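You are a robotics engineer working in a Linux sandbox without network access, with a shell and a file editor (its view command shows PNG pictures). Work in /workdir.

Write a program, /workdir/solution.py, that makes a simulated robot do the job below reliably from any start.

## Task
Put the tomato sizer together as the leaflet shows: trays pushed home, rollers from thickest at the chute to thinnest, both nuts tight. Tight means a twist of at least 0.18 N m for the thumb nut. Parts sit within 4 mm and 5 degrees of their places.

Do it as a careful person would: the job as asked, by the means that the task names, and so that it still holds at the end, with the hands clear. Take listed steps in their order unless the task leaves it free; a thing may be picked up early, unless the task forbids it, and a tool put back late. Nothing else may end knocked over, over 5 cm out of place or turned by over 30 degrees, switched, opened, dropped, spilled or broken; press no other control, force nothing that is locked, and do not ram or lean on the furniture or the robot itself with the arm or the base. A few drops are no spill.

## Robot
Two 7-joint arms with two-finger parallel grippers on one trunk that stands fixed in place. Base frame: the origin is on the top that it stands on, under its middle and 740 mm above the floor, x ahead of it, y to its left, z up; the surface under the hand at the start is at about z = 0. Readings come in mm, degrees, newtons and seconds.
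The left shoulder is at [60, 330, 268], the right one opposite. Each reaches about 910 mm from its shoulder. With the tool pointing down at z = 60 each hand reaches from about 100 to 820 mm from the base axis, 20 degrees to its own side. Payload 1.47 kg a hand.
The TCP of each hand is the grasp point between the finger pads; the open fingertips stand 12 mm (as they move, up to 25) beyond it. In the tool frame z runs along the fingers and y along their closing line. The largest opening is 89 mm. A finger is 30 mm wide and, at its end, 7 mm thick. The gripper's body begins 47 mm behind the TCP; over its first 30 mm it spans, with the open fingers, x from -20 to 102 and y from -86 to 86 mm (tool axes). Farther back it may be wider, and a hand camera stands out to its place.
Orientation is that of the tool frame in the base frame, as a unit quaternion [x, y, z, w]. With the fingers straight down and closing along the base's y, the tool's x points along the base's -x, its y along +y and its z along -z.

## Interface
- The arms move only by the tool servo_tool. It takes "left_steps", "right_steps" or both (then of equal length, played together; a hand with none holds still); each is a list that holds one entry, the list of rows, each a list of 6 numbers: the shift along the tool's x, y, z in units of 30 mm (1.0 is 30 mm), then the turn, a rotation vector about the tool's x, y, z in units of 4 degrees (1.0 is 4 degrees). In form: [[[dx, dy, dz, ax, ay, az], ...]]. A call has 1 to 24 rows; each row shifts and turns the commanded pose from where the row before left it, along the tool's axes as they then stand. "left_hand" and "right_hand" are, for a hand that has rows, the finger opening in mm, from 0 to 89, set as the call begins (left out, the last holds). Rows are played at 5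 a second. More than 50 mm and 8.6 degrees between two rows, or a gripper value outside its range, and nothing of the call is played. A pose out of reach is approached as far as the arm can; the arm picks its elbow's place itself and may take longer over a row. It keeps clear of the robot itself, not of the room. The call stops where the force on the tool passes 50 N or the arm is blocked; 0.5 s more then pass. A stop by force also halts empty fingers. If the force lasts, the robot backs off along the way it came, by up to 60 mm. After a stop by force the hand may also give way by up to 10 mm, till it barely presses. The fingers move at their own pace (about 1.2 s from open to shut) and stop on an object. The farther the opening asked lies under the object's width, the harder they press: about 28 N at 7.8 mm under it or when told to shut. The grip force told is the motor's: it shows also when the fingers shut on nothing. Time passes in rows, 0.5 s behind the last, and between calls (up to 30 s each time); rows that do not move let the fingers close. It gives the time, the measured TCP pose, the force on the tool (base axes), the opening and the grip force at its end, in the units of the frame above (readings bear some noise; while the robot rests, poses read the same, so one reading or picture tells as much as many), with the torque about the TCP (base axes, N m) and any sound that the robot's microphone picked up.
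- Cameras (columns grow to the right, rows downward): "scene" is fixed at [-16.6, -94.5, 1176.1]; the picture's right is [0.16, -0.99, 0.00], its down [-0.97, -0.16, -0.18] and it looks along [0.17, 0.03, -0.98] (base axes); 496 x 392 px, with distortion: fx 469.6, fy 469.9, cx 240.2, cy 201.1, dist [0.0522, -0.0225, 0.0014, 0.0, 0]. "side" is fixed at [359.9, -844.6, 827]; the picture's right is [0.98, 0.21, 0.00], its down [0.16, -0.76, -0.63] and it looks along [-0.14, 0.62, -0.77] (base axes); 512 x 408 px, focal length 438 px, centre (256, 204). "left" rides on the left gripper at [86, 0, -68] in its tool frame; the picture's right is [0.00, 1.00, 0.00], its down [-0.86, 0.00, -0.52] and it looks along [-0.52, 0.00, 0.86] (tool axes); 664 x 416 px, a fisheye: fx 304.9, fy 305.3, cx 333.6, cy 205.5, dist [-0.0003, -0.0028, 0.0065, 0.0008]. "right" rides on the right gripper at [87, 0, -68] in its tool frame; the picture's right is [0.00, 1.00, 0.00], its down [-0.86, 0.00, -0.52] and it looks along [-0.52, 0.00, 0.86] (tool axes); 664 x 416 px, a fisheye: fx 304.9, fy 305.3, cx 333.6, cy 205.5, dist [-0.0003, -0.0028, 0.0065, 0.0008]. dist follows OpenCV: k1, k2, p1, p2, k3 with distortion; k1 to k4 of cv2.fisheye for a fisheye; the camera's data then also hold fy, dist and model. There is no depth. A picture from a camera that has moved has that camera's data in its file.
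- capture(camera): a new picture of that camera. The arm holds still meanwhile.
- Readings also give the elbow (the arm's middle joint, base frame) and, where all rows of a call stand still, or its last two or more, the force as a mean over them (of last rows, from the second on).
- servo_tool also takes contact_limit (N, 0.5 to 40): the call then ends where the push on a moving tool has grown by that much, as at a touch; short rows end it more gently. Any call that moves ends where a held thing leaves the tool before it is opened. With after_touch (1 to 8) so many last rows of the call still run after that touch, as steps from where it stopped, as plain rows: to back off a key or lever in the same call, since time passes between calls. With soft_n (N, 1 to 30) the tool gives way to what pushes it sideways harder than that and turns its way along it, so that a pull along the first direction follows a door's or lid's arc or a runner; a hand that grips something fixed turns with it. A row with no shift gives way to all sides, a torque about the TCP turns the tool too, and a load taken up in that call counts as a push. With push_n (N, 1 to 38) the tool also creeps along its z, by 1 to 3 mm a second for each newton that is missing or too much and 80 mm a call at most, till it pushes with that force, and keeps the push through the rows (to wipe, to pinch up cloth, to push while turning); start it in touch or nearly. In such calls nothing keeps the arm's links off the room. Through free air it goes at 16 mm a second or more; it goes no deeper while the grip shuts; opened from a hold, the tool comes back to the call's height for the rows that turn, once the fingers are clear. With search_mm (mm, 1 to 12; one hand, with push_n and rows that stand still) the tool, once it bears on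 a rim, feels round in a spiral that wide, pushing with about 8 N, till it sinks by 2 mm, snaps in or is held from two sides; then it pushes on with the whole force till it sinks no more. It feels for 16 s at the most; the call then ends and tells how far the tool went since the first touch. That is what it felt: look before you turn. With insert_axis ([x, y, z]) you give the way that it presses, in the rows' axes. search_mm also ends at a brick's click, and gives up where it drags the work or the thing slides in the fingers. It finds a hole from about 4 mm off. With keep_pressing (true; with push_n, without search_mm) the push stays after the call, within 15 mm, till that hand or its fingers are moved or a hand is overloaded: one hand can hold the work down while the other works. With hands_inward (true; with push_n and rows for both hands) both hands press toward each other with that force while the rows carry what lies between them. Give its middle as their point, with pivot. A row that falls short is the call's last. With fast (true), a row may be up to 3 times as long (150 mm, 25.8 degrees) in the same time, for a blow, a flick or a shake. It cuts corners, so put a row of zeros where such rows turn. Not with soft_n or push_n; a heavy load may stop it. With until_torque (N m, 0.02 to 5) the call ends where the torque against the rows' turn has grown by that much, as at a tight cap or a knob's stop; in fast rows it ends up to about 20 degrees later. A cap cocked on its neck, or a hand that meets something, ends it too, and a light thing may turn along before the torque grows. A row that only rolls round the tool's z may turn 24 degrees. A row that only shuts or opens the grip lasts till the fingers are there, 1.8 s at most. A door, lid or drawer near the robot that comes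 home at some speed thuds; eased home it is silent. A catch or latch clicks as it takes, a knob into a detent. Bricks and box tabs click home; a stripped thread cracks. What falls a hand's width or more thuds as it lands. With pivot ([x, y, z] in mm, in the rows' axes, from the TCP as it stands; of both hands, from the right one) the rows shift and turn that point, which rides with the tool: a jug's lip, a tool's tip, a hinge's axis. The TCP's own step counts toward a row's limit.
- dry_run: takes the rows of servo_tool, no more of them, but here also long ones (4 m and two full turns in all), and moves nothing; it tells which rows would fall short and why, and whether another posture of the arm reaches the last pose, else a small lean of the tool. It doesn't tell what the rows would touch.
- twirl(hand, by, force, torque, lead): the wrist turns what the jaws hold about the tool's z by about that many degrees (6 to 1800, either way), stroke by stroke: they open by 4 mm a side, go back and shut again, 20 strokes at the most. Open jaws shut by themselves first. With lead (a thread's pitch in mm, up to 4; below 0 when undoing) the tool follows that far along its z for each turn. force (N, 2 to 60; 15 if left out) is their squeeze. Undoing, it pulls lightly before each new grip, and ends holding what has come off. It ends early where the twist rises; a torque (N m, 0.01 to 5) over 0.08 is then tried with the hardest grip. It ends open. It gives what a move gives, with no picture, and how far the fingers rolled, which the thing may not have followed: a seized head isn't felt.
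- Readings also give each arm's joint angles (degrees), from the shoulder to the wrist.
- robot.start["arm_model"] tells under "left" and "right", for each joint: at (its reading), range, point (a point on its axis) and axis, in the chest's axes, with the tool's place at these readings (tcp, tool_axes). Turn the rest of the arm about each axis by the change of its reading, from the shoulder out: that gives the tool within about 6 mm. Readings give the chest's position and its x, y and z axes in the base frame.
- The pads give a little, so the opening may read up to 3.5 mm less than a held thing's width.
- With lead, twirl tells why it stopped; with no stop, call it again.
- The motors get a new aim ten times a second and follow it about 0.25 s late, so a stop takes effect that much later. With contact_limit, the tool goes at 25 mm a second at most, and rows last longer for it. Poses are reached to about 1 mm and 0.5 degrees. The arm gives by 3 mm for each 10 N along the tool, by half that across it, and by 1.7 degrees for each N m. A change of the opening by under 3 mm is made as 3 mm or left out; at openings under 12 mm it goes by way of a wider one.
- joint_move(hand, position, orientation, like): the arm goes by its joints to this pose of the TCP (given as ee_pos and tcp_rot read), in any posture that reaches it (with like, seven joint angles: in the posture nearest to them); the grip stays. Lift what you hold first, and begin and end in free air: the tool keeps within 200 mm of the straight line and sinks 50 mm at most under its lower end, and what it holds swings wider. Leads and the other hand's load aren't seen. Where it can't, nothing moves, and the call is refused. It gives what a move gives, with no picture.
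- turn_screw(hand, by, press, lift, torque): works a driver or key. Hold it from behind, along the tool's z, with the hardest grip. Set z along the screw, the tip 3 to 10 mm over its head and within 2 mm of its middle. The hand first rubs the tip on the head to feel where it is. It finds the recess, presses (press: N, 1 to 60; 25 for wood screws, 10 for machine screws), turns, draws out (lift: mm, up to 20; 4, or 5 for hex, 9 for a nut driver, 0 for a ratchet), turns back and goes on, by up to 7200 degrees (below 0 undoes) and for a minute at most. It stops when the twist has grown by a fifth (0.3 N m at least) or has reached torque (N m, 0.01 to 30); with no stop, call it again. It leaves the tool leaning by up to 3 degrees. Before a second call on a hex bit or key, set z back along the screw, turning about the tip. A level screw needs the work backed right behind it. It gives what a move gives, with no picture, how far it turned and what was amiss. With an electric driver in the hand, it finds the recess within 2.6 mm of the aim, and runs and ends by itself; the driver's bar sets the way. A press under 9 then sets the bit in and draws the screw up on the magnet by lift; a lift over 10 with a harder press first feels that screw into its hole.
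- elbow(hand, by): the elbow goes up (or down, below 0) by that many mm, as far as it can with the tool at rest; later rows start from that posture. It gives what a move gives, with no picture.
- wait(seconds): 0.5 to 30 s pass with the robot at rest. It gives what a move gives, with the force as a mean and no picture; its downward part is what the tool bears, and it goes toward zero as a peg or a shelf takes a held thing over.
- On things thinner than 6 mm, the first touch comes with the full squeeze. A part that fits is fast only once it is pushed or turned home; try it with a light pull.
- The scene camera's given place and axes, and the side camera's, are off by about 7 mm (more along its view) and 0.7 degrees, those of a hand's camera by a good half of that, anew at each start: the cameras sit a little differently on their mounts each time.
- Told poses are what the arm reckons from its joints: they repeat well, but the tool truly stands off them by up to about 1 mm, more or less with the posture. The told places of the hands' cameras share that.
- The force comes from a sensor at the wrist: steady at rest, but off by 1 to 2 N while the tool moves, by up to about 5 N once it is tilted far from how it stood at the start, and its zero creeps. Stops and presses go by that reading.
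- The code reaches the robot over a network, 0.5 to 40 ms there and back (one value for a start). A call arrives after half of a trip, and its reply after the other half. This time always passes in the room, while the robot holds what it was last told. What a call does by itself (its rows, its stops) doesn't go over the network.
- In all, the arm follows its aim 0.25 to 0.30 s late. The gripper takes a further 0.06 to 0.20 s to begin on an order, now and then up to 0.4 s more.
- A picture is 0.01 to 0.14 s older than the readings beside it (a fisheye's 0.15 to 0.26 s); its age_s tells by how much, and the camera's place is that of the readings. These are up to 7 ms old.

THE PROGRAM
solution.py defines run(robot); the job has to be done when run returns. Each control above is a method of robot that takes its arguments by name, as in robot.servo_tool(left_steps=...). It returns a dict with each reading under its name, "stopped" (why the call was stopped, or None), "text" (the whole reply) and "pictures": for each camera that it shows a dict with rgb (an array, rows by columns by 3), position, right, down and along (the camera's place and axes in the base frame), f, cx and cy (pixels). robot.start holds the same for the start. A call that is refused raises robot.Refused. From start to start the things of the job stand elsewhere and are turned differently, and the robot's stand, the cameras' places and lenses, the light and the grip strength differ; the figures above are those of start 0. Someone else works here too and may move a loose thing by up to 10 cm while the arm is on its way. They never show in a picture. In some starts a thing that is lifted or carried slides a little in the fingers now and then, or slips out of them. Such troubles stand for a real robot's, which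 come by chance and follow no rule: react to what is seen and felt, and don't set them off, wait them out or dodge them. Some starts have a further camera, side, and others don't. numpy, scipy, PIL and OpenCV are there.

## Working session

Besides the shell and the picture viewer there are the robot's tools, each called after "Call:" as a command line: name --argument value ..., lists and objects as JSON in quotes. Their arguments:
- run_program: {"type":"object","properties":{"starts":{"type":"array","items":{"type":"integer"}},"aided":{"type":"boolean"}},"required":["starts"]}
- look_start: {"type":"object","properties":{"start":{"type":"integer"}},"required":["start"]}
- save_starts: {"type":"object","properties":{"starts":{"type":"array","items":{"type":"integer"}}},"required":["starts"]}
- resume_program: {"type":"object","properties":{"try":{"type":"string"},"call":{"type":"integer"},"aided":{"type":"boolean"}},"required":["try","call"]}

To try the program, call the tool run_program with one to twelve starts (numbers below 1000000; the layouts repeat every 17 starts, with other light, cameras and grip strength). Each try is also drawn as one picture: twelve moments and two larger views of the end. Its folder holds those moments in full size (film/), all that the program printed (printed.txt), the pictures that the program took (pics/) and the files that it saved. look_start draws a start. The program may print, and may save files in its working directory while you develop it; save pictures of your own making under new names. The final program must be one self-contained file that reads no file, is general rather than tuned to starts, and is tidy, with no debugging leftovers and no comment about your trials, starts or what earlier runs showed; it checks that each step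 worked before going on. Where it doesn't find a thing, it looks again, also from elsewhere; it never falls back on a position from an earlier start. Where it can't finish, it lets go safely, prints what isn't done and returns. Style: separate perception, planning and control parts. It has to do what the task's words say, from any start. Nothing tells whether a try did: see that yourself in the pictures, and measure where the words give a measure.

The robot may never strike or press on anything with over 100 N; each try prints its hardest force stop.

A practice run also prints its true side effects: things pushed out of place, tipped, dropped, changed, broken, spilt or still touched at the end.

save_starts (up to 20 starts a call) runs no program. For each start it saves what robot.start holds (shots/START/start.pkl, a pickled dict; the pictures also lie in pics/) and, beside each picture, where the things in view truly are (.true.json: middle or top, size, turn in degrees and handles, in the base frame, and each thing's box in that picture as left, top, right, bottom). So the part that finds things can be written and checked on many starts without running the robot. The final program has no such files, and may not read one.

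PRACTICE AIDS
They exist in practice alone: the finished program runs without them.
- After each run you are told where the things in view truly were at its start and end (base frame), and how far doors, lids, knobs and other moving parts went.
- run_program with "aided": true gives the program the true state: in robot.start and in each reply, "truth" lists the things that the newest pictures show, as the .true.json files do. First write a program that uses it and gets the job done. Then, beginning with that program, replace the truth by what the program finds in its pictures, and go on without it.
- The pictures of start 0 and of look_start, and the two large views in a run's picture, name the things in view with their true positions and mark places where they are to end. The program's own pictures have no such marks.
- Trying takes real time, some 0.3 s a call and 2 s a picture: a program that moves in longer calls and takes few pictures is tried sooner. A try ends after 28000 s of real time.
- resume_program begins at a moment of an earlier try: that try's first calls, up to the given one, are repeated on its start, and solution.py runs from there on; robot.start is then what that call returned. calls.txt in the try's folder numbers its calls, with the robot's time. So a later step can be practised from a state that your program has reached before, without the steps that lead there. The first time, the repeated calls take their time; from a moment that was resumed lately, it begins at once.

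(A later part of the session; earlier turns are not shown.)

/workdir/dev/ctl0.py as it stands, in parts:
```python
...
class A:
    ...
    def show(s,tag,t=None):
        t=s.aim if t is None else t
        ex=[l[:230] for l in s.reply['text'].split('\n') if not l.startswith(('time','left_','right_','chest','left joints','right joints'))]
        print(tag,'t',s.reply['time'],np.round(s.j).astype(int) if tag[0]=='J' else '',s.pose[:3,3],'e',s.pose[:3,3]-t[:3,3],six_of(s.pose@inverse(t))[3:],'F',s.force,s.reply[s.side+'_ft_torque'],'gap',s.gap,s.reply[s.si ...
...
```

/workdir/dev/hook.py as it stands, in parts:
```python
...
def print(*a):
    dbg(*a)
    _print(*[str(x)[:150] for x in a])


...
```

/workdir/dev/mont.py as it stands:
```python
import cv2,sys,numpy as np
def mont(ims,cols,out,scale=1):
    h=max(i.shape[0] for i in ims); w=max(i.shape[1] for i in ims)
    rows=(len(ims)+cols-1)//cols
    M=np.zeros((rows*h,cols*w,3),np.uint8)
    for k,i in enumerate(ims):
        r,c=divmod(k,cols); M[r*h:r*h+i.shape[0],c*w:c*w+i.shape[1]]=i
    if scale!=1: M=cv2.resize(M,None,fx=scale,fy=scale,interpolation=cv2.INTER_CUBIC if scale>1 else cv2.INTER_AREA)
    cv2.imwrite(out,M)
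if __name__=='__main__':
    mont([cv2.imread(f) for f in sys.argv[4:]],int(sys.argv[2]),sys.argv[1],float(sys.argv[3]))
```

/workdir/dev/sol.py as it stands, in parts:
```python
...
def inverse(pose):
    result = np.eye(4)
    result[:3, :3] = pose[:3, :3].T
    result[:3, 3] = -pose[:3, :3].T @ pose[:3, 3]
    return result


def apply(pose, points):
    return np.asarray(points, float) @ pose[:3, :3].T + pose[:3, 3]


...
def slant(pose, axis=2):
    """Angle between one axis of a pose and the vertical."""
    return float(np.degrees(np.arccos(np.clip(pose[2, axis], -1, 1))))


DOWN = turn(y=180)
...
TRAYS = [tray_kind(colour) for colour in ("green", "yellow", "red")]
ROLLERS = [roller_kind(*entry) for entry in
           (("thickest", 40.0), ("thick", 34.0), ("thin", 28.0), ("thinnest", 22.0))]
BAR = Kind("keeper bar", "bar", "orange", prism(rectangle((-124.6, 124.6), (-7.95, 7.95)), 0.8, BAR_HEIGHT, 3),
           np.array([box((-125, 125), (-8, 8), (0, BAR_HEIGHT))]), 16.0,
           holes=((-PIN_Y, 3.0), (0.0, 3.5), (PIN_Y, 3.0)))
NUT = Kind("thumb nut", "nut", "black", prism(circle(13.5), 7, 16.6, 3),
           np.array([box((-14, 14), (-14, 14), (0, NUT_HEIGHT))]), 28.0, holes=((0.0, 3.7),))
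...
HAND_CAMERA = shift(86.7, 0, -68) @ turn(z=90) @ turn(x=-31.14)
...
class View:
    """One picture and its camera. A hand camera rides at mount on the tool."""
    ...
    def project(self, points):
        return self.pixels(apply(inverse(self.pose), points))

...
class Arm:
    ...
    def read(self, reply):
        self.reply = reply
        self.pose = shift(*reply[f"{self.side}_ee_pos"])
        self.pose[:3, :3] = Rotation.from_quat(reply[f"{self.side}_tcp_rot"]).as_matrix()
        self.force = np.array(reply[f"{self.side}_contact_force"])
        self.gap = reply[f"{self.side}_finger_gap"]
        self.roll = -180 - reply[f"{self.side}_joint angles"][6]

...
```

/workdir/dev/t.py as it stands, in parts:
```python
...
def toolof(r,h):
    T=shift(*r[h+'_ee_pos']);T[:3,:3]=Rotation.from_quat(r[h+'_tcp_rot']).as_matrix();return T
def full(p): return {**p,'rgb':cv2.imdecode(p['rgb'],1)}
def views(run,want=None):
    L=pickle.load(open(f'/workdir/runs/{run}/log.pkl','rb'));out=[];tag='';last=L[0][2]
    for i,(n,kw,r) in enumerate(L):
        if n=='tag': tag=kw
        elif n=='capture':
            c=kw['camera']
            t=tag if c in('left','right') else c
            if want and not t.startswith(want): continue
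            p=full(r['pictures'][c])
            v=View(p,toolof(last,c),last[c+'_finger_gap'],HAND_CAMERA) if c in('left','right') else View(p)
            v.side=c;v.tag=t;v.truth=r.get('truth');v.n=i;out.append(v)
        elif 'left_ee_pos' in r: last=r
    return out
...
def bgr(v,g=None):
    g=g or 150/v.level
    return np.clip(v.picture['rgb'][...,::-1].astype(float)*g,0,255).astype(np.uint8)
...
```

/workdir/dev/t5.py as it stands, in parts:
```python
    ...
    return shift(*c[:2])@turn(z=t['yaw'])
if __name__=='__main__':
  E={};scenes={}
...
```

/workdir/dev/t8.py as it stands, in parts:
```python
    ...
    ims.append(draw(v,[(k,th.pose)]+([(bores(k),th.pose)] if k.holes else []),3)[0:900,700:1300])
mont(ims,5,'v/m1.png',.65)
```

Call:
run_program --starts '[1,2,3,4,5,6]' --aided true

```text
start 1: the program ran to its end; ended at 893 s after 322 calls; force stops 0; side effects: none; picture: runs/014_start1/film.png
truly, at the start (base frame, mm): catch tray middle [297.0, -609.0, 17.0], turned -89.0 degrees; catch tray middle [238.0, -776.0, 17.0], turned 154.0 degrees; catch tray middle [203.0, -415.0, 17.0], turned 134.0 degrees; thickest roller middle [229.0, -51.0, 30.0], turned -50.0 degrees; thick roller middle [155.0, 38.0, 30.0], turned -50.0 degrees; thin roller middle [266.0, -96.0, 30.0], turned -50.0 degrees; thinnest roller middle [192.0, -7.0, 30.0], turned -50.0 degrees; keeper bar middle [417.0, -622.0, 6.0], turned -98.0 degrees; keeper bar middle [480.0, -620.0, 6.0], turned 94.0 degrees; thumb nut middle [439.0, -84.0, 9.0], turned -82.0 degrees; thumb nut middle [643.0, -34.0, 9.0], turned 125.0 degrees; peel plate middle [425.0, 225.0, 36.0], turned -90.0 degrees; retaining cap middle [345.0, 190.0, 8.0], turned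 -90.0 degrees; plate stand middle [425.0, 225.0, 8.0], turned -90.0 degrees; roller rack middle [211.0, -30.0, 17.0], turned -50.0 degrees; guide roller middle [265.0, 190.0, 25.0], turned -90.0 degrees
truly, at the end (base frame, mm): catch tray middle [377.0, -298.0, 21.0], turned -90.0 degrees; catch tray middle [377.0, -355.0, 21.0], turned -90.0 degrees; catch tray middle [377.0, -412.0, 21.0], turned -90.0 degrees; thickest roller middle [400.0, -271.0, 70.0], turned -90.0 degrees; thick roller middle [400.0, -327.0, 70.0], turned -90.0 degrees; thin roller middle [401.0, -383.0, 70.0], turned -90.0 degrees; thinnest roller middle [400.0, -439.0, 70.0], turned -90.0 degrees; keeper bar middle [349.0, -354.0, 84.0], turned -90.0 degrees; keeper bar middle [452.0, -356.0, 84.0], turned 90.0 degrees; thumb nut middle [452.0, -355.0, 99.0], turned -10.0 degrees; thumb nut middle [348.0, -355.0, 99.0], turned -128.0 degrees; hub flange middle [280.0, 675.0, 25.0], turned -90.0 degrees; basil label roll middle [275.0, 790.0, 23.0], turned -90.0 degrees; cover flange middle [420.0, 675.0, 9.0], turned -90.0 degrees
The sizer is put together.

start 2: the program ran to its end; ended at 922 s after 620 calls; force stops 0; side effects: none; picture: runs/014_start2/film.png
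truly, at the start (base frame, mm): catch tray middle [201.0, -246.0, 17.0], turned -101.0 degrees; catch tray middle [264.0, -367.0, 17.0], turned -132.0 degrees; catch tray middle [227.0, -96.0, 17.0], turned -99.0 degrees; thickest roller middle [216.0, 242.0, 30.0], turned -105.0 degrees; thick roller middle [245.0, 354.0, 30.0], turned -105.0 degrees; thin roller middle [201.0, 186.0, 30.0], turned -105.0 degrees; thinnest roller middle [230.0, 298.0, 30.0], turned -105.0 degrees; keeper bar middle [405.0, -337.0, 6.0], turned -93.0 degrees; keeper bar middle [446.0, -304.0, 6.0], turned -91.0 degrees; thumb nut middle [587.0, 341.0, 9.0], turned 25.0 degrees; thumb nut middle [557.0, 415.0, 9.0], turned -143.0 degrees; leaflet middle [591.0, 58.0, 133.0], turned -87.0 degrees; roller rack middle [223.0, 270.0, 17.0], turned -105.0 degrees
truly, at the end (base frame, mm): catch tray middle [377.0, 104.0, 21.0], turned -90.0 degrees; catch tray middle [377.0, 45.0, 21.0], turned -90.0 degrees; catch tray middle [377.0, -13.0, 21.0], turned -90.0 degrees; thickest roller middle [401.0, 129.0, 70.0], turned -90.0 degrees; thick roller middle [401.0, 73.0, 70.0], turned -90.0 degrees; thin roller middle [401.0, 17.0, 70.0], turned -90.0 degrees; thinnest roller middle [400.0, -39.0, 70.0], turned -90.0 degrees; keeper bar middle [348.0, 45.0, 84.0], turned 90.0 degrees; keeper bar middle [452.0, 46.0, 84.0], turned 90.0 degrees; thumb nut middle [399.0, 325.0, 9.0], turned 26.0 degrees; thumb nut middle [625.0, 284.0, 9.0], turned -136.0 degrees; guide roller middle [265.0, 660.0, 25.0], turned -90.0 degrees; guide roller middle [265.0, 590.0, 25.0], turned -90.0 degrees; retaining cap middle [345.0, 660.0, 8.0], turned -90.0 degrees; retaining cap middle [345.0, 590.0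, 8.0], turned -90.0 degrees; peel plate middle [425.0, 625.0, 36.0], turned -90.0 degrees
Trying again: the green tray isn't seen between the fingers.
Trying again: the right arm stopped on its way: stopped in row 5 (right hand): the held thing left the tool; the commanded pose is now the measured on
Trying again: the thumb nut has slid in the fingers.
Trying again: the thumb nut has slid in the fingers.
Trying again: the left arm stopped on its way: stopped in row 7 (left hand): the held thing left the tool; the commanded pose is now the measured one.
Trying again: the thumb nut isn't seen between the fingers.
Trying again: the thumb nut isn't seen between the fingers.
Trying again: the thumb nut isn't seen between the fingers.
Trying again: the thumb nut isn't seen between the fingers.
Trying again: the thumb nut isn't seen between the fingers.
Trying again: the thumb nut isn't seen between the fingers.
Trying again: the thumb nut isn't seen between the fingers.
Trying again: the thumb nut isn't seen between the fingers.
Trying again: the thumb nut isn't seen between the fingers.
Trying again: the thumb nut has slid in the fingers.
Trying again: the thumb nut isn't seen between the fingers.
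Giving up: too many tries.
Not done: back thumb nut, front thumb nut.

start 3: the program ran to its end; ended at 969 s after 610 calls; force stops 0; side effects: none; picture: runs/014_start3/film.png
truly, at the start (base frame, mm): catch tray middle [343.0, -479.0, 17.0], turned -14.0 degrees; catch tray middle [80.0, -499.0, 17.0], turned -105.0 degrees; catch tray middle [198.0, -207.0, 17.0], turned 23.0 degrees; thickest roller middle [226.0, 166.0, 30.0], turned -127.0 degrees; thick roller middle [296.0, 259.0, 30.0], turned -127.0 degrees; thin roller middle [192.0, 119.0, 30.0], turned -127.0 degrees; thinnest roller middle [261.0, 212.0, 30.0], turned -127.0 degrees; keeper bar middle [420.0, -462.0, 6.0], turned -91.0 degrees; keeper bar middle [475.0, -492.0, 6.0], turned -90.0 degrees; thumb nut middle [473.0, 47.0, 9.0], turned 103.0 degrees; thumb nut middle [495.0, 176.0, 9.0], turned -45.0 degrees; leaflet middle [610.0, -175.0, 133.0], turned -90.0 degrees; roller rack middle [243.0, 189.0, 17.0], turned -127.0 degrees
truly, at the end (base frame, mm): 
Trying again: the tray didn't come down on the plate.
Trying again: the right arm stopped on its way: stopped in row 5 (right hand): the held thing left the tool; the commanded pose is now the measured on
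Trying again: the right arm stopped on its way: the arm fell short.
Trying again: the right arm stopped on its way: the arm fell short.
Trying again: the right arm stopped on its way: stopped in row 5 (right hand): the held thing left the tool; the commanded pose is now the measured on
Trying again: the left arm stopped on its way: stopped in row 6 (left hand): the held thing left the tool; the commanded pose is now the measured one.
Trying again: the thumb nut isn't seen between the fingers.
Trying again: the thumb nut isn't where it was.
Trying again: the thumb nut has slid in the fingers.
Trying again: the thumb nut isn't seen between the fingers.
Trying again: the thumb nut isn't where it was.
Trying again: the thumb nut isn't seen between the fingers.
Trying again: the thumb nut isn't where it was.
Trying again: the thumb nut has slid in the fingers.
Trying again: the thumb nut isn't where it was.
Trying again: the thumb nut has slid in the fingers.
Trying again: the thumb nut isn't where it was.
Trying again: the thumb nut isn't seen between the fingers.
Trying again: the thumb nut isn't seen between the fingers.
Giving up: too many tries.
Not done: back thumb nut, front thumb nut.

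start 4: the program ran to its end; ended at 933 s after 378 calls; force stops 0; side effects: none; picture: runs/014_start4/film.png
truly, at the start (base frame, mm): catch tray middle [220.0, -467.0, 17.0], turned 63.0 degrees; catch tray middle [292.0, -624.0, 17.0], turned -40.0 degrees; catch tray middle [252.0, -316.0, 17.0], turned 53.0 degrees; thickest roller middle [186.0, 98.0, 30.0], turned -106.0 degrees; thick roller middle [217.0, 209.0, 30.0], turned -106.0 degrees; thin roller middle [170.0, 42.0, 30.0], turned -106.0 degrees; thinnest roller middle [201.0, 153.0, 30.0], turned -106.0 degrees; keeper bar middle [420.0, -456.0, 6.0], turned -85.0 degrees; keeper bar middle [614.0, -536.0, 6.0], turned -133.0 degrees; thumb nut middle [422.0, 74.0, 9.0], turned 35.0 degrees; thumb nut middle [323.0, 175.0, 9.0], turned -98.0 degrees; leaflet middle [621.0, -173.0, 133.0], turned -87.0 degrees; roller rack middle [193.0, 125.0, 17.0], turned -106.0 degrees
truly, at the end (base frame, mm): catch tray middle [377.0, -96.0, 21.0], turned -90.0 degrees; catch tray middle [377.0, -155.0, 21.0], turned -90.0 degrees; catch tray middle [377.0, -213.0, 21.0], turned -90.0 degrees; thickest roller middle [400.0, -71.0, 70.0], turned -90.0 degrees; thick roller middle [400.0, -127.0, 70.0], turned -90.0 degrees; thin roller middle [400.0, -183.0, 70.0], turned -90.0 degrees; thinnest roller middle [400.0, -239.0, 70.0], turned -90.0 degrees; keeper bar middle [452.0, -155.0, 84.0], turned 90.0 degrees; keeper bar middle [348.0, -156.0, 84.0], turned -90.0 degrees; thumb nut middle [348.0, -155.0, 99.0], turned -154.0 degrees; thumb nut middle [452.0, -155.0, 99.0], turned 11.0 degrees; guide roller middle [265.0, 460.0, 25.0], turned -90.0 degrees; hub flange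 middle [280.0, 875.0, 25.0], turned -90.0 degrees; guide roller middle [265.0, 390.0, 25.0], turned -90.0 degrees; retaining cap middle [345.0, 460.0, 8.0], turned -90.0 degrees
Trying again: the thick roller isn't where it was.
Trying again: the thumb nut isn't seen between the fingers.
The sizer is put together.

start 5: the program ran to its end; ended at 711 s after 488 calls; force stops 0; side effects: none; picture: runs/014_start5/film.png
truly, at the start (base frame, mm): catch tray middle [198.0, -286.0, 17.0], turned -112.0 degrees; catch tray middle [400.0, -244.0, 17.0], turned -117.0 degrees; catch tray middle [171.0, -119.0, 17.0], turned 143.0 degrees; thickest roller middle [281.0, 317.0, 30.0], turned -65.0 degrees; thick roller middle [231.0, 422.0, 30.0], turned -65.0 degrees; thin roller middle [305.0, 264.0, 30.0], turned -65.0 degrees; thinnest roller middle [256.0, 369.0, 30.0], turned -65.0 degrees; keeper bar middle [338.0, -413.0, 6.0], turned -11.0 degrees; keeper bar middle [524.0, -348.0, 6.0], turned -93.0 degrees; thumb nut middle [531.0, 285.0, 9.0], turned -97.0 degrees; thumb nut middle [457.0, 387.0, 9.0], turned -148.0 degrees; roller rack middle [269.0, 342.0, 17.0], turned -65.0 degrees; leaflet middle [606.0, 23.0, 133.0], turned -90.0 degrees; retaining cap middle [345.0, 590.0, 8.0], turned -90.0 degrees; guide roller middle [265.0, 590.0, 25.0], turned -90.0 degrees; peel plate middle [425.0, 625.0, 36.0], turned -90.0 degrees
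truly, at the end (base frame, mm): catch tray middle [198.0, -286.0, 17.0], turned -112.0 degrees; catch tray middle [377.0, 45.0, 21.0], turned -90.0 degrees; catch tray middle [377.0, -13.0, 21.0], turned -90.0 degrees; thickest roller middle [281.0, 317.0, 30.0], turned -65.0 degrees; thick roller middle [231.0, 422.0, 30.0], turned -65.0 degrees; thin roller middle [305.0, 264.0, 30.0], turned -65.0 degrees; thinnest roller middle [256.0, 369.0, 30.0], turned -65.0 degrees; keeper bar middle [338.0, -413.0, 6.0], turned -11.0 degrees; keeper bar middle [524.0, -348.0, 6.0], turned -93.0 degrees; thumb nut middle [531.0, 285.0, 9.0], turned -97.0 degrees; thumb nut middle [457.0, 387.0, 9.0], turned -148.0 degrees; guide roller middle [265.0, 660.0, 25.0], turned -90.0 degrees; guide roller middle [265.0, 590.0, 25.0], turned -90.0 degrees; retaining cap middle [345.0, 660.0, 8.0], turned -90.0 degrees; retaining cap middle [345.0, 590.0, 8.0], turned -90.0 degrees; peel plate middle [425.0, 625.0, 36.0], turned -90.0 degrees
Trying again: the fingers met something above the green tray.
Trying again: the fingers met something above the green tray.
Trying again: the fingers met something above the green tray.
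Trying again: the fingers met something above the green tray.
Trying again: the fingers met something above the green tray.
Trying again: the fingers met something above the green tray.
Trying again: the fingers met something above the green tray.
Trying again: the fingers met something above the green tray.
Trying again: the fingers met something above the green tray.
Trying again: the fingers met something above the green tray.
Trying again: the fingers met something above the green tray.
Trying again: the fingers met something above the green tray.
Trying again: the fingers met something above the green tray.
Trying again: the fingers met something above the green tray.
Trying again: the fingers met something above the green tray.
Trying again: the fingers met something above the green tray.
Giving up: too many tries.
Not done: green tray, thickest roller, thick roller, thin roller, thinnest roller, back keeper bar, front keeper bar, back thumb nut, front thumb nut.

start 6: the program ran to its end; ended at 723 s after 342 calls; force stops 0; side effects: none; picture: runs/014_start6/film.png
truly, at the start (base frame, mm): catch tray middle [256.0, -358.0, 17.0], turned -69.0 degrees; catch tray middle [343.0, -504.0, 17.0], turned 10.0 degrees; catch tray middle [161.0, -108.0, 17.0], turned -135.0 degrees; thickest roller middle [280.0, 209.0, 30.0], turned -74.0 degrees; thick roller middle [248.0, 320.0, 30.0], turned -74.0 degrees; thin roller middle [296.0, 153.0, 30.0], turned -74.0 degrees; thinnest roller middle [264.0, 264.0, 30.0], turned -74.0 degrees; keeper bar middle [433.0, -405.0, 6.0], turned -83.0 degrees; keeper bar middle [492.0, -313.0, 6.0], turned -95.0 degrees; thumb nut middle [429.0, 163.0, 9.0], turned 133.0 degrees; thumb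 nut middle [395.0, 342.0, 9.0], turned 36.0 degrees; roller rack middle [272.0, 236.0, 17.0], turned -74.0 degrees; leaflet middle [629.0, -55.0, 133.0], turned -90.0 degrees
truly, at the end (base frame, mm): 
Trying again: the thumb nut isn't seen between the fingers.
Trying again: the thumb nut isn't seen between the fingers.
Giving up: the thumb nut isn't seen between the fingers.
Not done: front thumb nut.
```

```bash
cd /workdir; head -40 runs/014_start5/dbg.txt | cut -c1-170; echo; grep -v 'False #' runs/014_start3/dbg.txt | head -75 | cut -c1-170; grep -c 'False #' runs/014*/dbg.txt
```

```text
calibrate right 3 [400.4  44.    0.1   0.    0.   -0.1] 0.89 #25
calibrate left 3 [400.1  44.4   0.3   0.    0.    0. ] 0.9 #42
known [('green tray', [211.0, -292.0, 0.0]), ('keeper bar', [337.0, -414.0, 0.0]), ('yellow tray', [413.0, -252.0, 0.0]), ('red tray', [163.0, -132.0, 0.0]), ('keeper bar
  try left green tray [ 627.9  -78.    37.5 -236.7    0.    -0. ] [ 302.4  -48.8   53.8 -228.8   -0.    -0. ] 68.0 True False #61
  try left green tray [ 621.4  -79.    37.5 -237.6    0.    -0. ] [ 294.6  -50.6   53.8 -230.6   -0.    -0. ] 68.0 True False #62
  try left green tray [ 627.9  -78.    37.5 -236.7    0.    -0. ] [ 302.4  -48.8   53.8 -228.8   -0.    -0. ] 60.0 True False #63
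  try left green tray [627.9 -78.   37.5 -56.7  -0.   -0. ] [302.4 -48.8  53.8 -48.8   0.   -0. ] 68.0 True False #64
  try left green tray [ 621.4  -79.    37.5 -237.6    0.    -0. ] [ 294.6  -50.6   53.8 -230.6   -0.    -0. ] 60.0 True False #65
  try left green tray [621.4 -79.   37.5 -57.6  -0.   -0. ] [294.6 -50.6  53.8 -50.6   0.   -0. ] 68.0 True False #66
  try right yellow tray [ 341.9   15.3   37.2 -222.6    0.    10. ] [ 422.2   62.4   53.3 -242.5   -0.    10. ] 68.0 True True #69
PLAN yellow tray right 132.2 #70
  refit yellow tray [-0.4  0.4  0.   0.   0.  -0.1] 0.96 1.0 #72
  hold [-0.2 -0.  -0.2 -0.   0.1  0.1] 0.96 #77
  hold [-0.1 -0.  -0.  -0.   0.1  0. ] 0.97 #82
  tray height -0.2 #85
  push -0.6 [-7.7 -2.1  2.6] None #94
  confirm yellow tray [ 0.5  0.3  0.8 -0.1  0.4 -0. ] 1.0 0.7 #98
  try left green tray [ 627.9  -78.    37.5 -236.7    0.    -0. ] [ 302.4  -48.8   53.8 -228.8   -0.    -0. ] 68.0 True False #102
  try left green tray [ 621.4  -79.    37.5 -237.6    0.    -0. ] [ 294.6  -50.6   53.8 -230.6   -0.    -0. ] 68.0 True False #103
  try left green tray [ 627.9  -78.    37.5 -236.7    0.    -0. ] [ 302.4  -48.8   53.8 -228.8   -0.    -0. ] 60.0 True False #104
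  try left green tray [627.9 -78.   37.5 -56.7  -0.   -0. ] [302.4 -48.8  53.8 -48.8   0.   -0. ] 68.0 True False #105
  try left green tray [ 621.4  -79.    37.5 -237.6    0.    -0. ] [ 294.6  -50.6   53.8 -230.6   -0.    -0. ] 60.0 True False #106
  try left green tray [621.4 -79.   37.5 -57.6  -0.   -0. ] [294.6 -50.6  53.8 -50.6   0.   -0. ] 68.0 True False #107
  try right red tray [ 245.1   61.8   37.5 -189.1   -0.    -0. ] [373.8  57.8  53.6 -57.9   0.   -0. ] 68.0 True True #108
PLAN red tray right 195.2 #110
  refit red tray [-0.9 -0.9  0.   0.   0.   0.1] 0.94 1.0 #112
  hold [ 0.3 -0.2  0.1 -0.  -0.  -0. ] 0.95 #117
  hold [-0.   0.1  0.  -0.  -0.1 -0. ] 0.95 #123
  tray height 0.0 #126
  push -0.7 [-10.3   0.4   3.8] None #136
  confirm red tray [ 0.3  0.6  1.3 -0.1  0.3  0.2] 1.0 0.69 #140
  try left green tray [ 627.9  -78.    37.5 -236.7    0.    -0. ] [ 302.4  -48.8   53.8 -228.8   -0.    -0. ] 68.0 True False #144
  try left green tray [ 621.4  -79.    37.5 -237.6    0.    -0. ] [ 294.6  -50.6   53.8 -230.6   -0.    -0. ] 68.0 True False #145
  try left green tray [ 627.9  -78.    37.5 -236.7    0.    -0. ] [ 302.4  -48.8   53.8 -228.8   -0.    -0. ] 60.0 True False #146
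  try left green tray [627.9 -78.   37.5 -56.7  -0.   -0. ] [302.4 -48.8  53.8 -48.8   0.   -0. ] 68.0 True False #147
  try left green tray [ 621.4  -79.    37.5 -237.6    0.    -0. ] [ 294.6  -50.6   53.8 -230.6   -0.    -0. ] 60.0 True False #148
  try left green tray [621.4 -79.   37.5 -57.6  -0.   -0. ] [294.6 -50.6  53.8 -50.6   0.   -0. ] 68.0 True False #149
  try left green tray [ 630.1  -77.7   37.2 -236.4    0.   -10. ] [ 305.   -48.3   53.5 -228.3   -0.   -10. ] 68.0 True False #150
  try left green tray [627.9 -78.   37.5 -56.7  -0.   -0. ] [302.4 -48.8  53.8 -48.8   0.   -0. ] 60.0 True False #151
  try right green tray [ 140.9   18.3   37.2 -219.6    0.   -10. ] [ 477.7   64.8   53.3 -244.9    0.   -10. ] 68.0 True True #152

calibrate left 3 [ 399.6 -155.9    0.4    0.     0.    -0. ] 0.91 #26
calibrate right 3 [ 400.1 -155.4    0.3    0.     0.    -0.1] 0.91 #42
known [('green tray', [347.0, -466.0, 0.0]), ('yellow tray', [93.0, -504.0, 0.0]), ('keeper bar', [475.0, -494.0, 0.0]), ('keeper bar', [419.0, -463.0, 0.0]), ('thumb nut
  try right green tray [322.4 -29.1  37.5 -75.2   0.   -0. ] [ 306.3   49.4   53.8 -229.5   -0.    -0. ] 68.0 True True #60
PLAN green tray right 118.2 #62
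  refit green tray [0.3 0.6 0.  0.  0.  0.2] 0.97 1.0 #64
  hold [ 0.3 -0.1  1.3 -0.   0.3 -0.2] 0.83 #69
  hold [-0. -0.  0. -0.  0.  0.] 0.62 #74
  tray height -0.1 #77
  push -0.1 [-2.3  0.1  0.7] stopped in row 10 (right hand): touch #86
  confirm green tray [ 0.1 -0.   0.8 -0.   0.2  0. ] 0.96 0.74 #90
  try right red tray [ 181.6   39.8   37.5 -107.3    0.    -0. ] [ 230.8   30.4   53.8 -210.5   -0.    -0. ] 68.0 True True #92
PLAN red tray right 168.6 #93
  refit red tray [-0.4 -0.4  0.   0.   0.  -0.1] 0.95 1.0 #95
  hold [ 0.  -0.   0.3 -0.   0.1  0.2] 0.96 #100
  hold [-9.   0.   5.5  0.   2.6 -0.1] 0.66 #106
  tray height 11.1 #109
Trying again: the tray didn't come down on the plate. #109
  hold [ 9.4  0.1 -3.3  0.  -4.2  0. ] 0.9 #114
  try right red tray [ 252.   -29.3   37.8 -240.8   -0.    -0. ] [ 230.8   30.4   53.8 -210.5   -0.    -0. ] 68.0 True True #120
PLAN red tray right 208.3 #121
  refit red tray [0.5 1.1 0.  0.  0.  0.2] 0.94 1.0 #123
  hold [ 0.4  0.1  0.4  0.   0.1 -0.2] 0.82 #128
  hold [-0.1 -0.1  0.2 -0.   0.   0.1] 0.7 #133
  tray height 0.0 #136
  push -0.6 [-10.1   0.7   3.6] None #145
  confirm red tray [ 0.4  0.4  0.5 -0.   0.  -0. ] 1.0 0.76 #149
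  try right yellow tray [ 165.7  -88.7   37.2 -286.6   -0.    10. ] [258.9  42.4  53.5 -42.5  -0.   10. ] 68.0 True True #153
PLAN yellow tray right 261.1 #155
  refit yellow tray [-0.3  0.4  0.   0.   0.  -0.1] 0.94 1.0 #157
  hold [-0.4  0.1 -0.1 -0.  -0.1  0.1] 0.93 #162
Trying again: the right arm stopped on its way: stopped in row 5 (right hand): the held thing left the tool; the commanded pose is now the measured one. #164
  try right yellow tray [ 162.6  -88.8   37.2 -289.2    0.    10. ] [258.9  42.4  53.5 -42.5  -0.   10. ] 68.0 True True #172
PLAN yellow tray right 280.6 #173
  refit yellow tray [0.2 0.  0.  0.  0.  0. ] 0.95 1.0 #175
  hold [-0.8  0.1 -0.1 -0.1 -0.   0.3] 0.95 #180
  hold [ 0.   0.1 -0.1 -0.  -0.1  0. ] 0.9 #187
  tray height -0.4 #190
  push -0.4 [-8.8  1.2  3.2] None #200
  confirm yellow tray [ 0.8  0.9  1.4 -0.   0.1 -0. ] 0.65 0.75 #204
  try left thickest roller [ 233.1  -44.7   44.  -187.9    0.    -0. ] [ 526.2  -49.8  118.4 -229.8   -0.    -0. ] 58.0 True True #207
PLAN thickest roller left 350.7 #209
  refit thickest roller [-1.5 -0.2  0.   0.   0.   0.3] 0.94 1.0 #211
  hold [ 0.  -0.1 -0.1  0.   0.  -0.1] 1.0 #216
  hold [-2.   0.   2.9  0.   0.3  0.1] 0.98 #221
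  lay -0.2 [0.1 0.7 0.3] #224
  confirm thickest roller [ 1.3 -0.7  0.6 -0.  -0.1 -0.1] 0.94 1.0 #229
  try left thick roller [ 245.2  -16.8   44.5 -160.2   -0.    -0. ] [ 570.1  -53.4  118.9 -233.4   -0.    -0. ] 52.0 True True #231
PLAN thick roller left 379.1 #232
  refit thick roller [-1.7 -0.5  0.   0.   0.  -0. ] 0.91 1.0 #234
  hold [ 1.  -0.  -0.1  0.   0.  -0. ] 0.84 #239
  hold [-0.9 -0.   0.2 -0.   0.2  0.1] 0.98 #244
  lay 0.4 [ 0.  -0.4 -0.1] #247
  confirm thick roller [ 2.  -0.2  1.6 -0.  -0.3  0.1] 0.92 1.0 #252
  try left thin roller [ 249.2  -57.9   44.9 -201.4   -0.    -0. ] [ 616.   -56.5  119.3 -236.5   -0.    -0. ] 46.0 True True #254
PLAN thin roller left 408.2 #255
  refit thin roller [ 0.3 -0.2  0.   0.   0.   0.1] 0.95 1.0 #257
  hold [ 0.6 -0.1 -0.  -0.   0.  -0.1] 0.84 #262
  hold [-0.9 -0.1  0.2 -0.   0.2  0.1] 0.98 #267
  lay 0.1 [ 0.  -0.1 -0.4] #270
  confirm thin roller [ 1.8 -0.6  1.7  0.1 -0.4 -0.2] 0.91 1.0 #275
  try right thinnest roller [ 578.3   69.6   44.9 -106.2   -0.    -0. ] [ 351.9   14.9  119.2 -195.    -0.    -0. ] 40.0 True True #280
Trying again: the right arm stopped on its way: the arm fell short. #282
  try right thinnest roller [ 578.6   69.7   44.9 -106.4   -0.    -0. ] [ 351.9   14.9  119.2 -195.    -0.    -0. ] 40.0 True True #288
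PLAN thinnest roller right 464.5 #289
  refit thinnest roller [0.3 0.  0.  0.  0.  0. ] 0.97 1.0 #291
  hold [ 0.2 -0.   0.7  0.   1.  -0.1] 0.85 #296
Trying again: the right arm stopped on its way: the arm fell short. #299
  hold [-0.  -0.   0.1 -0.   0.1  0. ] 1.0 #304
  try right thinnest roller [ 256.5   56.9   27.9 -146.9   -0.    -0. ] [ 351.9   14.9  120.9 -195.    -0.    -0. ] 40.0 True True #310
PLAN thinnest roller right 489.0 #311
  refit thinnest roller [ 1.8 -0.6  0.   0.   0.  -0.1] 0.87 1.0 #313
  hold [-1.2 -0.   1.5 -0.   0.8  0. ] 1.0 #318
  hold [ 0.3 -0.1 -0.   0.   0.   0. ] 1.0 #323
  lay -0.7 [-0.3 -0.1 -0.1] #326
runs/014_start1/dbg.txt:5
runs/014_start2/dbg.txt:21
runs/014_start3/dbg.txt:14
runs/014_start4/dbg.txt:20
runs/014_start5/dbg.txt:140
runs/014_start6/dbg.txt:1
```

```bash
cd /workdir && cat > dev/h.py <<'E'
from t import *
KINDS={k.name:k for k in TRAYS+ROLLERS+[BAR,NUT]}
def load(run):
    r=glob.glob(f'/workdir/runs/{run}');return pickle.load(open(r[0]+'/log.pkl','rb'))
def shots(run):
    L=load(run);last=L[0][2];mounts={}
    for n,kw,r in L:
        if n=='note' and 'mount' in r: mounts[r['side']]=r['mount']
    for i,(n,kw,r) in enumerate(L):
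        if n=='capture':
            c=kw['camera']
            def make(c=c,r=r,last=last,i=i):
                p=full(r['pictures'][c]);v=View(p,toolof(last,c),last[c+'_finger_gap'],mounts.get(c,HAND_CAMERA)) if c in('left','right') else View(p)
                v.side=c;v.truth=r.get('truth');v.n=i;return v
            nxt=L[i+1] if i+1<len(L) else (None,None,None)
            yield i,c,last,make,(nxt[1],nxt[2]) if nxt[0]=='note' else (None,None),r.get('truth')
        elif n!='note' and 'left_ee_pos' in r: last=r
def pic(run,n):
    c=[s for s in shots(run) if s[0]<=n];return c[-1][3]()
def calls(run,a,b):
    L=load(run)
    for i in range(a,min(b,len(L))):
        n,kw,r=L[i]
        if n in('note','capture'): print(i,n,kw);continue
        h='left' if any(k.startswith('left') for k in kw) or kw.get('hand')=='left' else 'right'
        o={k:v for k,v in kw.items() if 'steps' not in k};ex=[l[:260] for l in r.get('text','').split('\n') if not l.startswith(('time','left_','right_','chest','left joints','right joints'))]
        print(i,n,len(kw.get(h+'_steps',[[]])[0]),o,*([r['time'],r[h+'_ee_pos'],r[h+'_contact_force'],r[h+'_finger_gap'],np.round(r[h+'_joint angles']).astype(int)] if 'time' in r and n!='dry_run' else []),ex)
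if __name__=='__main__':
    if sys.argv[1]=='calls': calls(sys.argv[2],int(sys.argv[3]),int(sys.argv[4]))
    if sys.argv[1]=='pics':
        ims=[]
        for a in sys.argv[2:]:
            if '_' in a: run=a;continue
            v=pic(run,int(a));im=np.ascontiguousarray(bgr(v)[::-1,::-1] if v.tool is not None else bgr(v));cv2.putText(im,f'{run} {v.n}',(5,400),0,.6,(0,255,255),2);ims.append(im)
        mont(ims,3 if len(ims)>4 else 2,'v/m1.png',.8 if len(ims)>4 else 1)
E
cat > dev/t9.py <<'E'
from h import *
for run in sys.argv[1:]:
  for i,c,last,make,(tag,d),truth in shots(run):
    if c in('left','right') and last[c+'_finger_gap']<55 and truth:
        T=toolof(last,c);tip=apply(T,[0,0,17]);t=min(truth,key=lambda t:np.linalg.norm(np.array(t['centre'])-tip))
        loc=apply(inverse(T),t['centre'])
        s=''
        if tag=='hold':
            k=KINDS[d['kind']];m=k.middle+([-14,0,0] if k.family=='tray' else 0);s=apply(inverse(T)@d['fitted'],m)-loc
        print(run[4:],i,t['name'][:9],'z',round(T[2,3]),loc,t['tilt'],round(slant(T@DOWN)),'err',s)
E
python dev/t9.py 014_start2 014_start3 | head -120
```

```text
start2 80 catch tra z 37 [ 8.24  0.48 19.16] 0 10 err [-0.27 -0.6   0.19]
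start2 85 catch tra z 53 [ 7.66 -0.61 18.96] 0 10 err 
start2 91 catch tra z 77 [ 7.68  0.32 19.26] 0 10 err [ 0.21 -0.44  0.11]
start2 105 catch tra z 38 [ 8.33  0.64 20.99] 0 0 err [-0.36 -0.77  0.01]
start2 111 catch tra z 54 [ 7.75  0.55 25.22] 4 0 err [-0.3  -0.65  0.93]
start2 138 catch tra z 36 [-7.98 -0.42 18.39] 0 10 err [0.09 0.35 0.66]
start2 144 catch tra z 53 [-7.95  0.4  17.91] 0 10 err [ 0.15 -0.4   1.02]
start2 171 catch tra z 37 [ 7.94  0.06 20.43] 0 0 err [-0.19 -0.14 -0.05]
start2 176 catch tra z 54 [ 7.62 -0.42 19.63] 0 0 err [0.07 0.34 0.76]
start2 217 thickest  z 43 [-3.46  0.53 14.4 ] 11 14 err [ 0.77 -0.62 -0.14]
start2 222 thickest  z 117 [-3.54  0.22 14.52] 11 14 err [-0.02 -0.31 -0.17]
start2 240 thick rol z 44 [-4.15  0.48 15.17] 11 14 err [ 1.37 -0.48 -0.43]
start2 245 thick rol z 118 [-4.96 -0.03 15.25] 11 14 err [ 0.96 -0.02 -0.37]
start2 263 thin roll z 45 [-3.5   0.52 16.04] 11 14 err [ 2.12 -0.58 -0.85]
start2 268 thin roll z 118 [-4.14  0.14 16.22] 11 14 err [ 0.89 -0.17 -0.83]
start2 286 thinnest  z 44 [-4.1   0.32 15.98] 11 14 err [ 1.53 -0.41 -0.76]
start2 291 thinnest  z 118 [-3.67  0.55 17.92] 12 14 err [ 0.43 -0.74 -1.48]
start2 311 keeper ba z 29 [ 0.36 -0.19 23.  ] 0 0 err [-0.34  0.12  0.02]
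start2 352 keeper ba z 29 [-0.68  0.34 23.3 ] 180 0 err [ 0.08 -0.42 -0.26]
start2 358 keeper ba z 133 [-0.8   0.37 25.2 ] 180 0 err [ 1.89 -0.63 -1.98]
start2 380 thumb nut z 30 [ 0.44 -0.17 21.5 ] 0 0 err [-0.01  0.24 -0.6 ]
start2 385 thumb nut z 135 [-0.98  0.5  22.4 ] 0 0 err [ 4.73 -0.51 -4.58]
start2 391 thumb nut z 67 [-1.36 -0.01 21.65] 2 2 err [ 5.14  0.01 -3.81]
start2 405 thumb nut z 30 [-0.77  0.5  21.01] 0 0 err [ 0.59 -0.5  -0.11]
start2 410 thumb nut z 135 [-1.38 -0.19 21.01] 0 0 err [ 5.32  0.14 -3.72]
start2 416 thumb nut z 67 [-0.95  0.85 21.08] 3 3 err [ 4.78 -0.85 -3.8 ]
start2 430 thumb nut z 30 [-0.45  1.17 21.2 ] 0 0 err [ 1.16 -1.26 -0.3 ]
start2 447 thumb nut z 30 [-2.29 -0.75 20.8 ] 0 0 err 
start2 452 thumb nut z 70 [-0.97  1.31 21.6 ] 0 0 err [ 3.48 -1.35 -3.65]
start2 466 thumb nut z 30 [ 0.91 -0.04 21.1 ] 0 0 err [-1.28  0.05 -0.22]
start2 471 thumb nut z 136 [-1.47 -0.07 21.3 ] 0 0 err 
start2 476 thumb nut z 70 [-0.87  0.55 20.9 ] 0 0 err [ 0.9  -0.6  -0.12]
start2 490 thumb nut z 30 [ 0.02  0.32 21.2 ] 0 0 err 
start2 495 thumb nut z 70 [-0.14  0.59 22.  ] 0 0 err [ 1.1  -0.64 -1.17]
start2 509 thumb nut z 30 [ 0.09  0.56 21.  ] 0 0 err [ 0.16 -0.58 -0.1 ]
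start2 514 thumb nut z 135 [-1.81  0.8  21.4 ] 0 0 err 
start2 519 thumb nut z 70 [ 0.04  0.67 21.8 ] 0 0 err [ 0.55 -0.7  -0.98]
start2 533 thumb nut z 30 [ 0.93  0.68 21.29] 0 0 err 
start2 538 thumb nut z 70 [ 0.13  0.19 21.9 ] 0 0 err [ 0.95 -0.22 -1.08]
start2 552 thumb nut z 30 [ 1.26  1.04 20.8 ] 0 0 err 
start2 557 thumb nut z 70 [ 1.36  1.02 21.49] 0 0 err [-0.01 -1.05 -0.69]
start2 571 thumb nut z 30 [-0.52  0.37 20.5 ] 0 0 err 
start2 576 thumb nut z 70 [ 0.41  0.74 20.7 ] 0 0 err [ 2.42 -0.75 -2.81]
start2 590 thumb nut z 30 [ 0.43  0.69 20.6 ] 0 0 err [-0.8  -0.7   0.29]
start2 595 thumb nut z 135 [-1.29  0.66 21.3 ] 1 0 err 
start2 600 thumb nut z 70 [ 0.03  0.76 20.8 ] 0 0 err [ 2.97 -0.77 -2.81]
start2 614 thumb nut z 30 [ 0.76  0.41 21.  ] 0 0 err [-0.19 -0.41 -0.1 ]
start2 619 thumb nut z 136 [-1.18  0.55 21.7 ] 0 0 err 
start2 624 thumb nut z 70 [ 0.06  0.36 22.2 ] 0 0 err [ 0.89 -0.35 -1.41]
start2 638 thumb nut z 30 [-0.44  0.86 20.9 ] 0 0 err [ 0.18 -0.89 -0.02]
start2 643 thumb nut z 135 [-1.36  0.58 21.4 ] 0 0 err [ 4.48 -0.6  -3.74]
start2 649 thumb nut z 66 [ 0.13  1.2  21.  ] 0 0 err [ 3.   -1.18 -3.34]
start2 663 thumb nut z 30 [-0.53  1.01 21.2 ] 0 0 err 
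start2 668 thumb nut z 70 [-0.77  0.92 21.61] 0 0 err [ 0.51 -0.98 -0.8 ]
start3 68 catch tra z 39 [ 8.34  0.16 21.57] 0 0 err [ 0.   -0.28  0.25]
start3 73 catch tra z 56 [ 7.57  0.4  21.44] 0 1 err [ 0.72 -0.54  0.39]
start3 99 catch tra z 38 [ 8.17  0.03 20.88] 0 0 err [-0.13 -0.04 -0.  ]
start3 105 catch tra z 55 [ 7.71 -0.57 22.73] 1 0 err [-8.52  0.57  3.25]
start3 113 catch tra z 84 [ 7.32  0.17 22.49] 4 3 err [ 0.63 -0.13  0.14]
start3 127 catch tra z 38 [ 7.4  -0.76 21.3 ] 0 0 err [ 1.03  0.8  -0.32]
start3 132 catch tra z 55 [ 8.47 -0.17 21.03] 0 0 err [-0.13  0.08  0.17]
start3 161 catch tra z 36 [-20.38  -0.21  15.95] 0 10 err [0.65 0.28 1.02]
start3 179 catch tra z 37 [-20.87   0.51  16.53] 0 10 err [ 0.71 -0.54  0.5 ]
start3 186 catch tra z 53 [-20.13   0.46  17.  ] 0 10 err [ 0.01 -0.43 -0.07]
start3 215 thickest  z 44 [-0.76  0.25 14.  ] 11 0 err [ 0.8  -0.3  -0.09]
start3 220 thickest  z 117 [-1.73 -0.22 17.31] 11 0 err [-0.29  0.2  -0.52]
start3 238 thick rol z 45 [-0.75  0.25 14.9 ] 11 0 err [ 1.8  -0.28 -0.51]
start3 243 thick rol z 120 [ 0.43 -0.26 14.8 ] 11 0 err [-0.25  0.19 -0.22]
start3 261 thin roll z 45 [-1.15  0.57 15.  ] 12 0 err [ 1.7  -0.63 -0.15]
start3 266 thin roll z 119 [-0.41 -0.57 15.2 ] 11 0 err [ 0.07  0.46 -0.16]
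start3 295 thinnest  z 46 [ 0.91 -0.17 15.8 ] 11 0 err [-0.74  0.14 -0.13]
start3 303 thinnest  z 65 [ 0.12 -0.16 15.7 ] 11 1 err [0.04 0.1  0.09]
start3 317 thinnest  z 29 [-0.45 -0.6  17.8 ] 11 0 err [-0.76  0.56  0.36]
start3 322 thinnest  z 123 [-0.48 -0.54 17.91] 11 1 err [-0.47  0.37  0.21]
start3 340 keeper ba z 28 [-0.4  -0.12 22.5 ] 0 0 err [-0.19  0.1   0.44]
start3 356 keeper ba z 30 [-1.07 -0.39 23.5 ] 0 0 err [ 0.81  0.38 -0.41]
start3 362 keeper ba z 135 [-0.9  -0.17 23.9 ] 0 0 err [ 0.91  0.07 -0.77]
start3 381 keeper ba z 29 [-0.55 -0.55 23.  ] 0 0 err [ 0.44  0.53 -0.02]
start3 387 keeper ba z 134 [-0.13  0.2  23.4 ] 0 0 err [ 0.38 -0.23 -0.44]
start3 408 thumb nut z 30 [-0.12 -0.5  20.7 ] 0 0 err [0.78 0.46 0.19]
start3 425 thumb nut z 30 [-3.89 -1.11 20.8 ] 180 0 err [ 22.85   1.1  -12.18]
start3 430 thumb nut z 126 [-3.62 -0.69 20.76] 173 7 err 
start3 435 thumb nut z 59 [-3.81 -0.4  21.02] 173 7 err [ 21.67   0.35 -16.39]
start3 458 thumb nut z 30 [-3.8   0.07 20.6 ] 180 0 err [ 6.19 -0.11  1.3 ]
start3 463 thumb nut z 134 [-3.12 -0.64 21.52] 160 20 err [1.95 0.57 0.36]
start3 469 thumb nut z 70 [-3.81 -0.   20.41] 160 20 err [-1.48 -0.01  7.32]
start3 483 thumb nut z 30 [-3.74  0.43 21.09] 180 0 err [ 28.11  -0.49 -16.97]
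start3 488 thumb nut z 116 [-2.61 -1.2  21.55] 172 8 err 
start3 493 thumb nut z 50 [-3.91 -0.41 20.87] 173 7 err [ 22.01   0.37 -16.13]
start3 516 thumb nut z 30 [-3.28 -0.33 20.72] 180 0 err [ 27.71   0.29 -16.78]
start3 521 thumb nut z 115 [-2.2  -0.55 21.51] 171 8 err 
start3 526 thumb nut z 49 [-3.14 -0.33 20.97] 171 9 err [ 20.56   0.21 -15.64]
start3 549 thumb nut z 30 [-4.02  0.24 20.5 ] 180 0 err [ 8.05 -0.3   0.3 ]
start3 554 thumb nut z 132 [-2.14 -1.26 21.82] 159 20 err [1.28 1.29 0.36]
start3 560 thumb nut z 68 [-2.35 -0.14 21.21] 148 32 err [-4.91  0.21  5.68]
start3 585 thumb nut z 30 [-3.4   0.22 20.59] 180 0 err [12.53 -0.28 -3.97]
start3 590 thumb nut z 129 [-2.71 -0.85 21.15] 160 20 err [-0.41  0.81  0.77]
start3 596 thumb nut z 64 [-3.28 -0.67 21.1 ] 126 54 err [-4.58  0.61  6.13]
start3 627 thumb nut z 29 [-3.9  -0.55 20.42] 180 0 err [17.89  0.49 -7.96]
start3 632 thumb nut z 123 [-2.87 -0.34 20.24] 158 15 err 
start3 637 thumb nut z 57 [-3.88 -0.39 21.63] 158 15 err [-0.54  0.35  5.41]
start3 651 thumb nut z 30 [-3.1  -0.06 20.5 ] 180 0 err 
start3 656 thumb nut z 70 [-3.27  0.36 20.71] 180 0 err [ 5.25 -0.41  0.28]
```

```bash
cd /workdir && cat >> dev/h.py <<'E'
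    if sys.argv[1]=='crops':
        ims=[];w=int(sys.argv[2])
        for a in sys.argv[3:]:
            if '_' in a: run=a;continue
            v=pic(run,int(a));im=bgr(v);c=v.project(apply(v.tool,[0,0,17 if v.gap<60 else 85])[None])[0].astype(int)
            im=cv2.copyMakeBorder(im,w,w,w,w,0)[c[1]:c[1]+2*w,c[0]:c[0]+2*w][::-1,::-1];im=cv2.resize(im,(300,300),interpolation=cv2.INTER_CUBIC);cv2.putText(im,f'{run[4:]} {v.n}',(5,290),0,.5,(0,255,255),1);ims.append(im)
        mont(ims,6,'v/m1.png')
E
python dev/h.py crops 62 014_start2 375 380 385 447 471 490 514 533 552 347 352 358 014_start3 403 408 420 425 430 453 458 463 483 580 585 596
```

```text
(no output)
```

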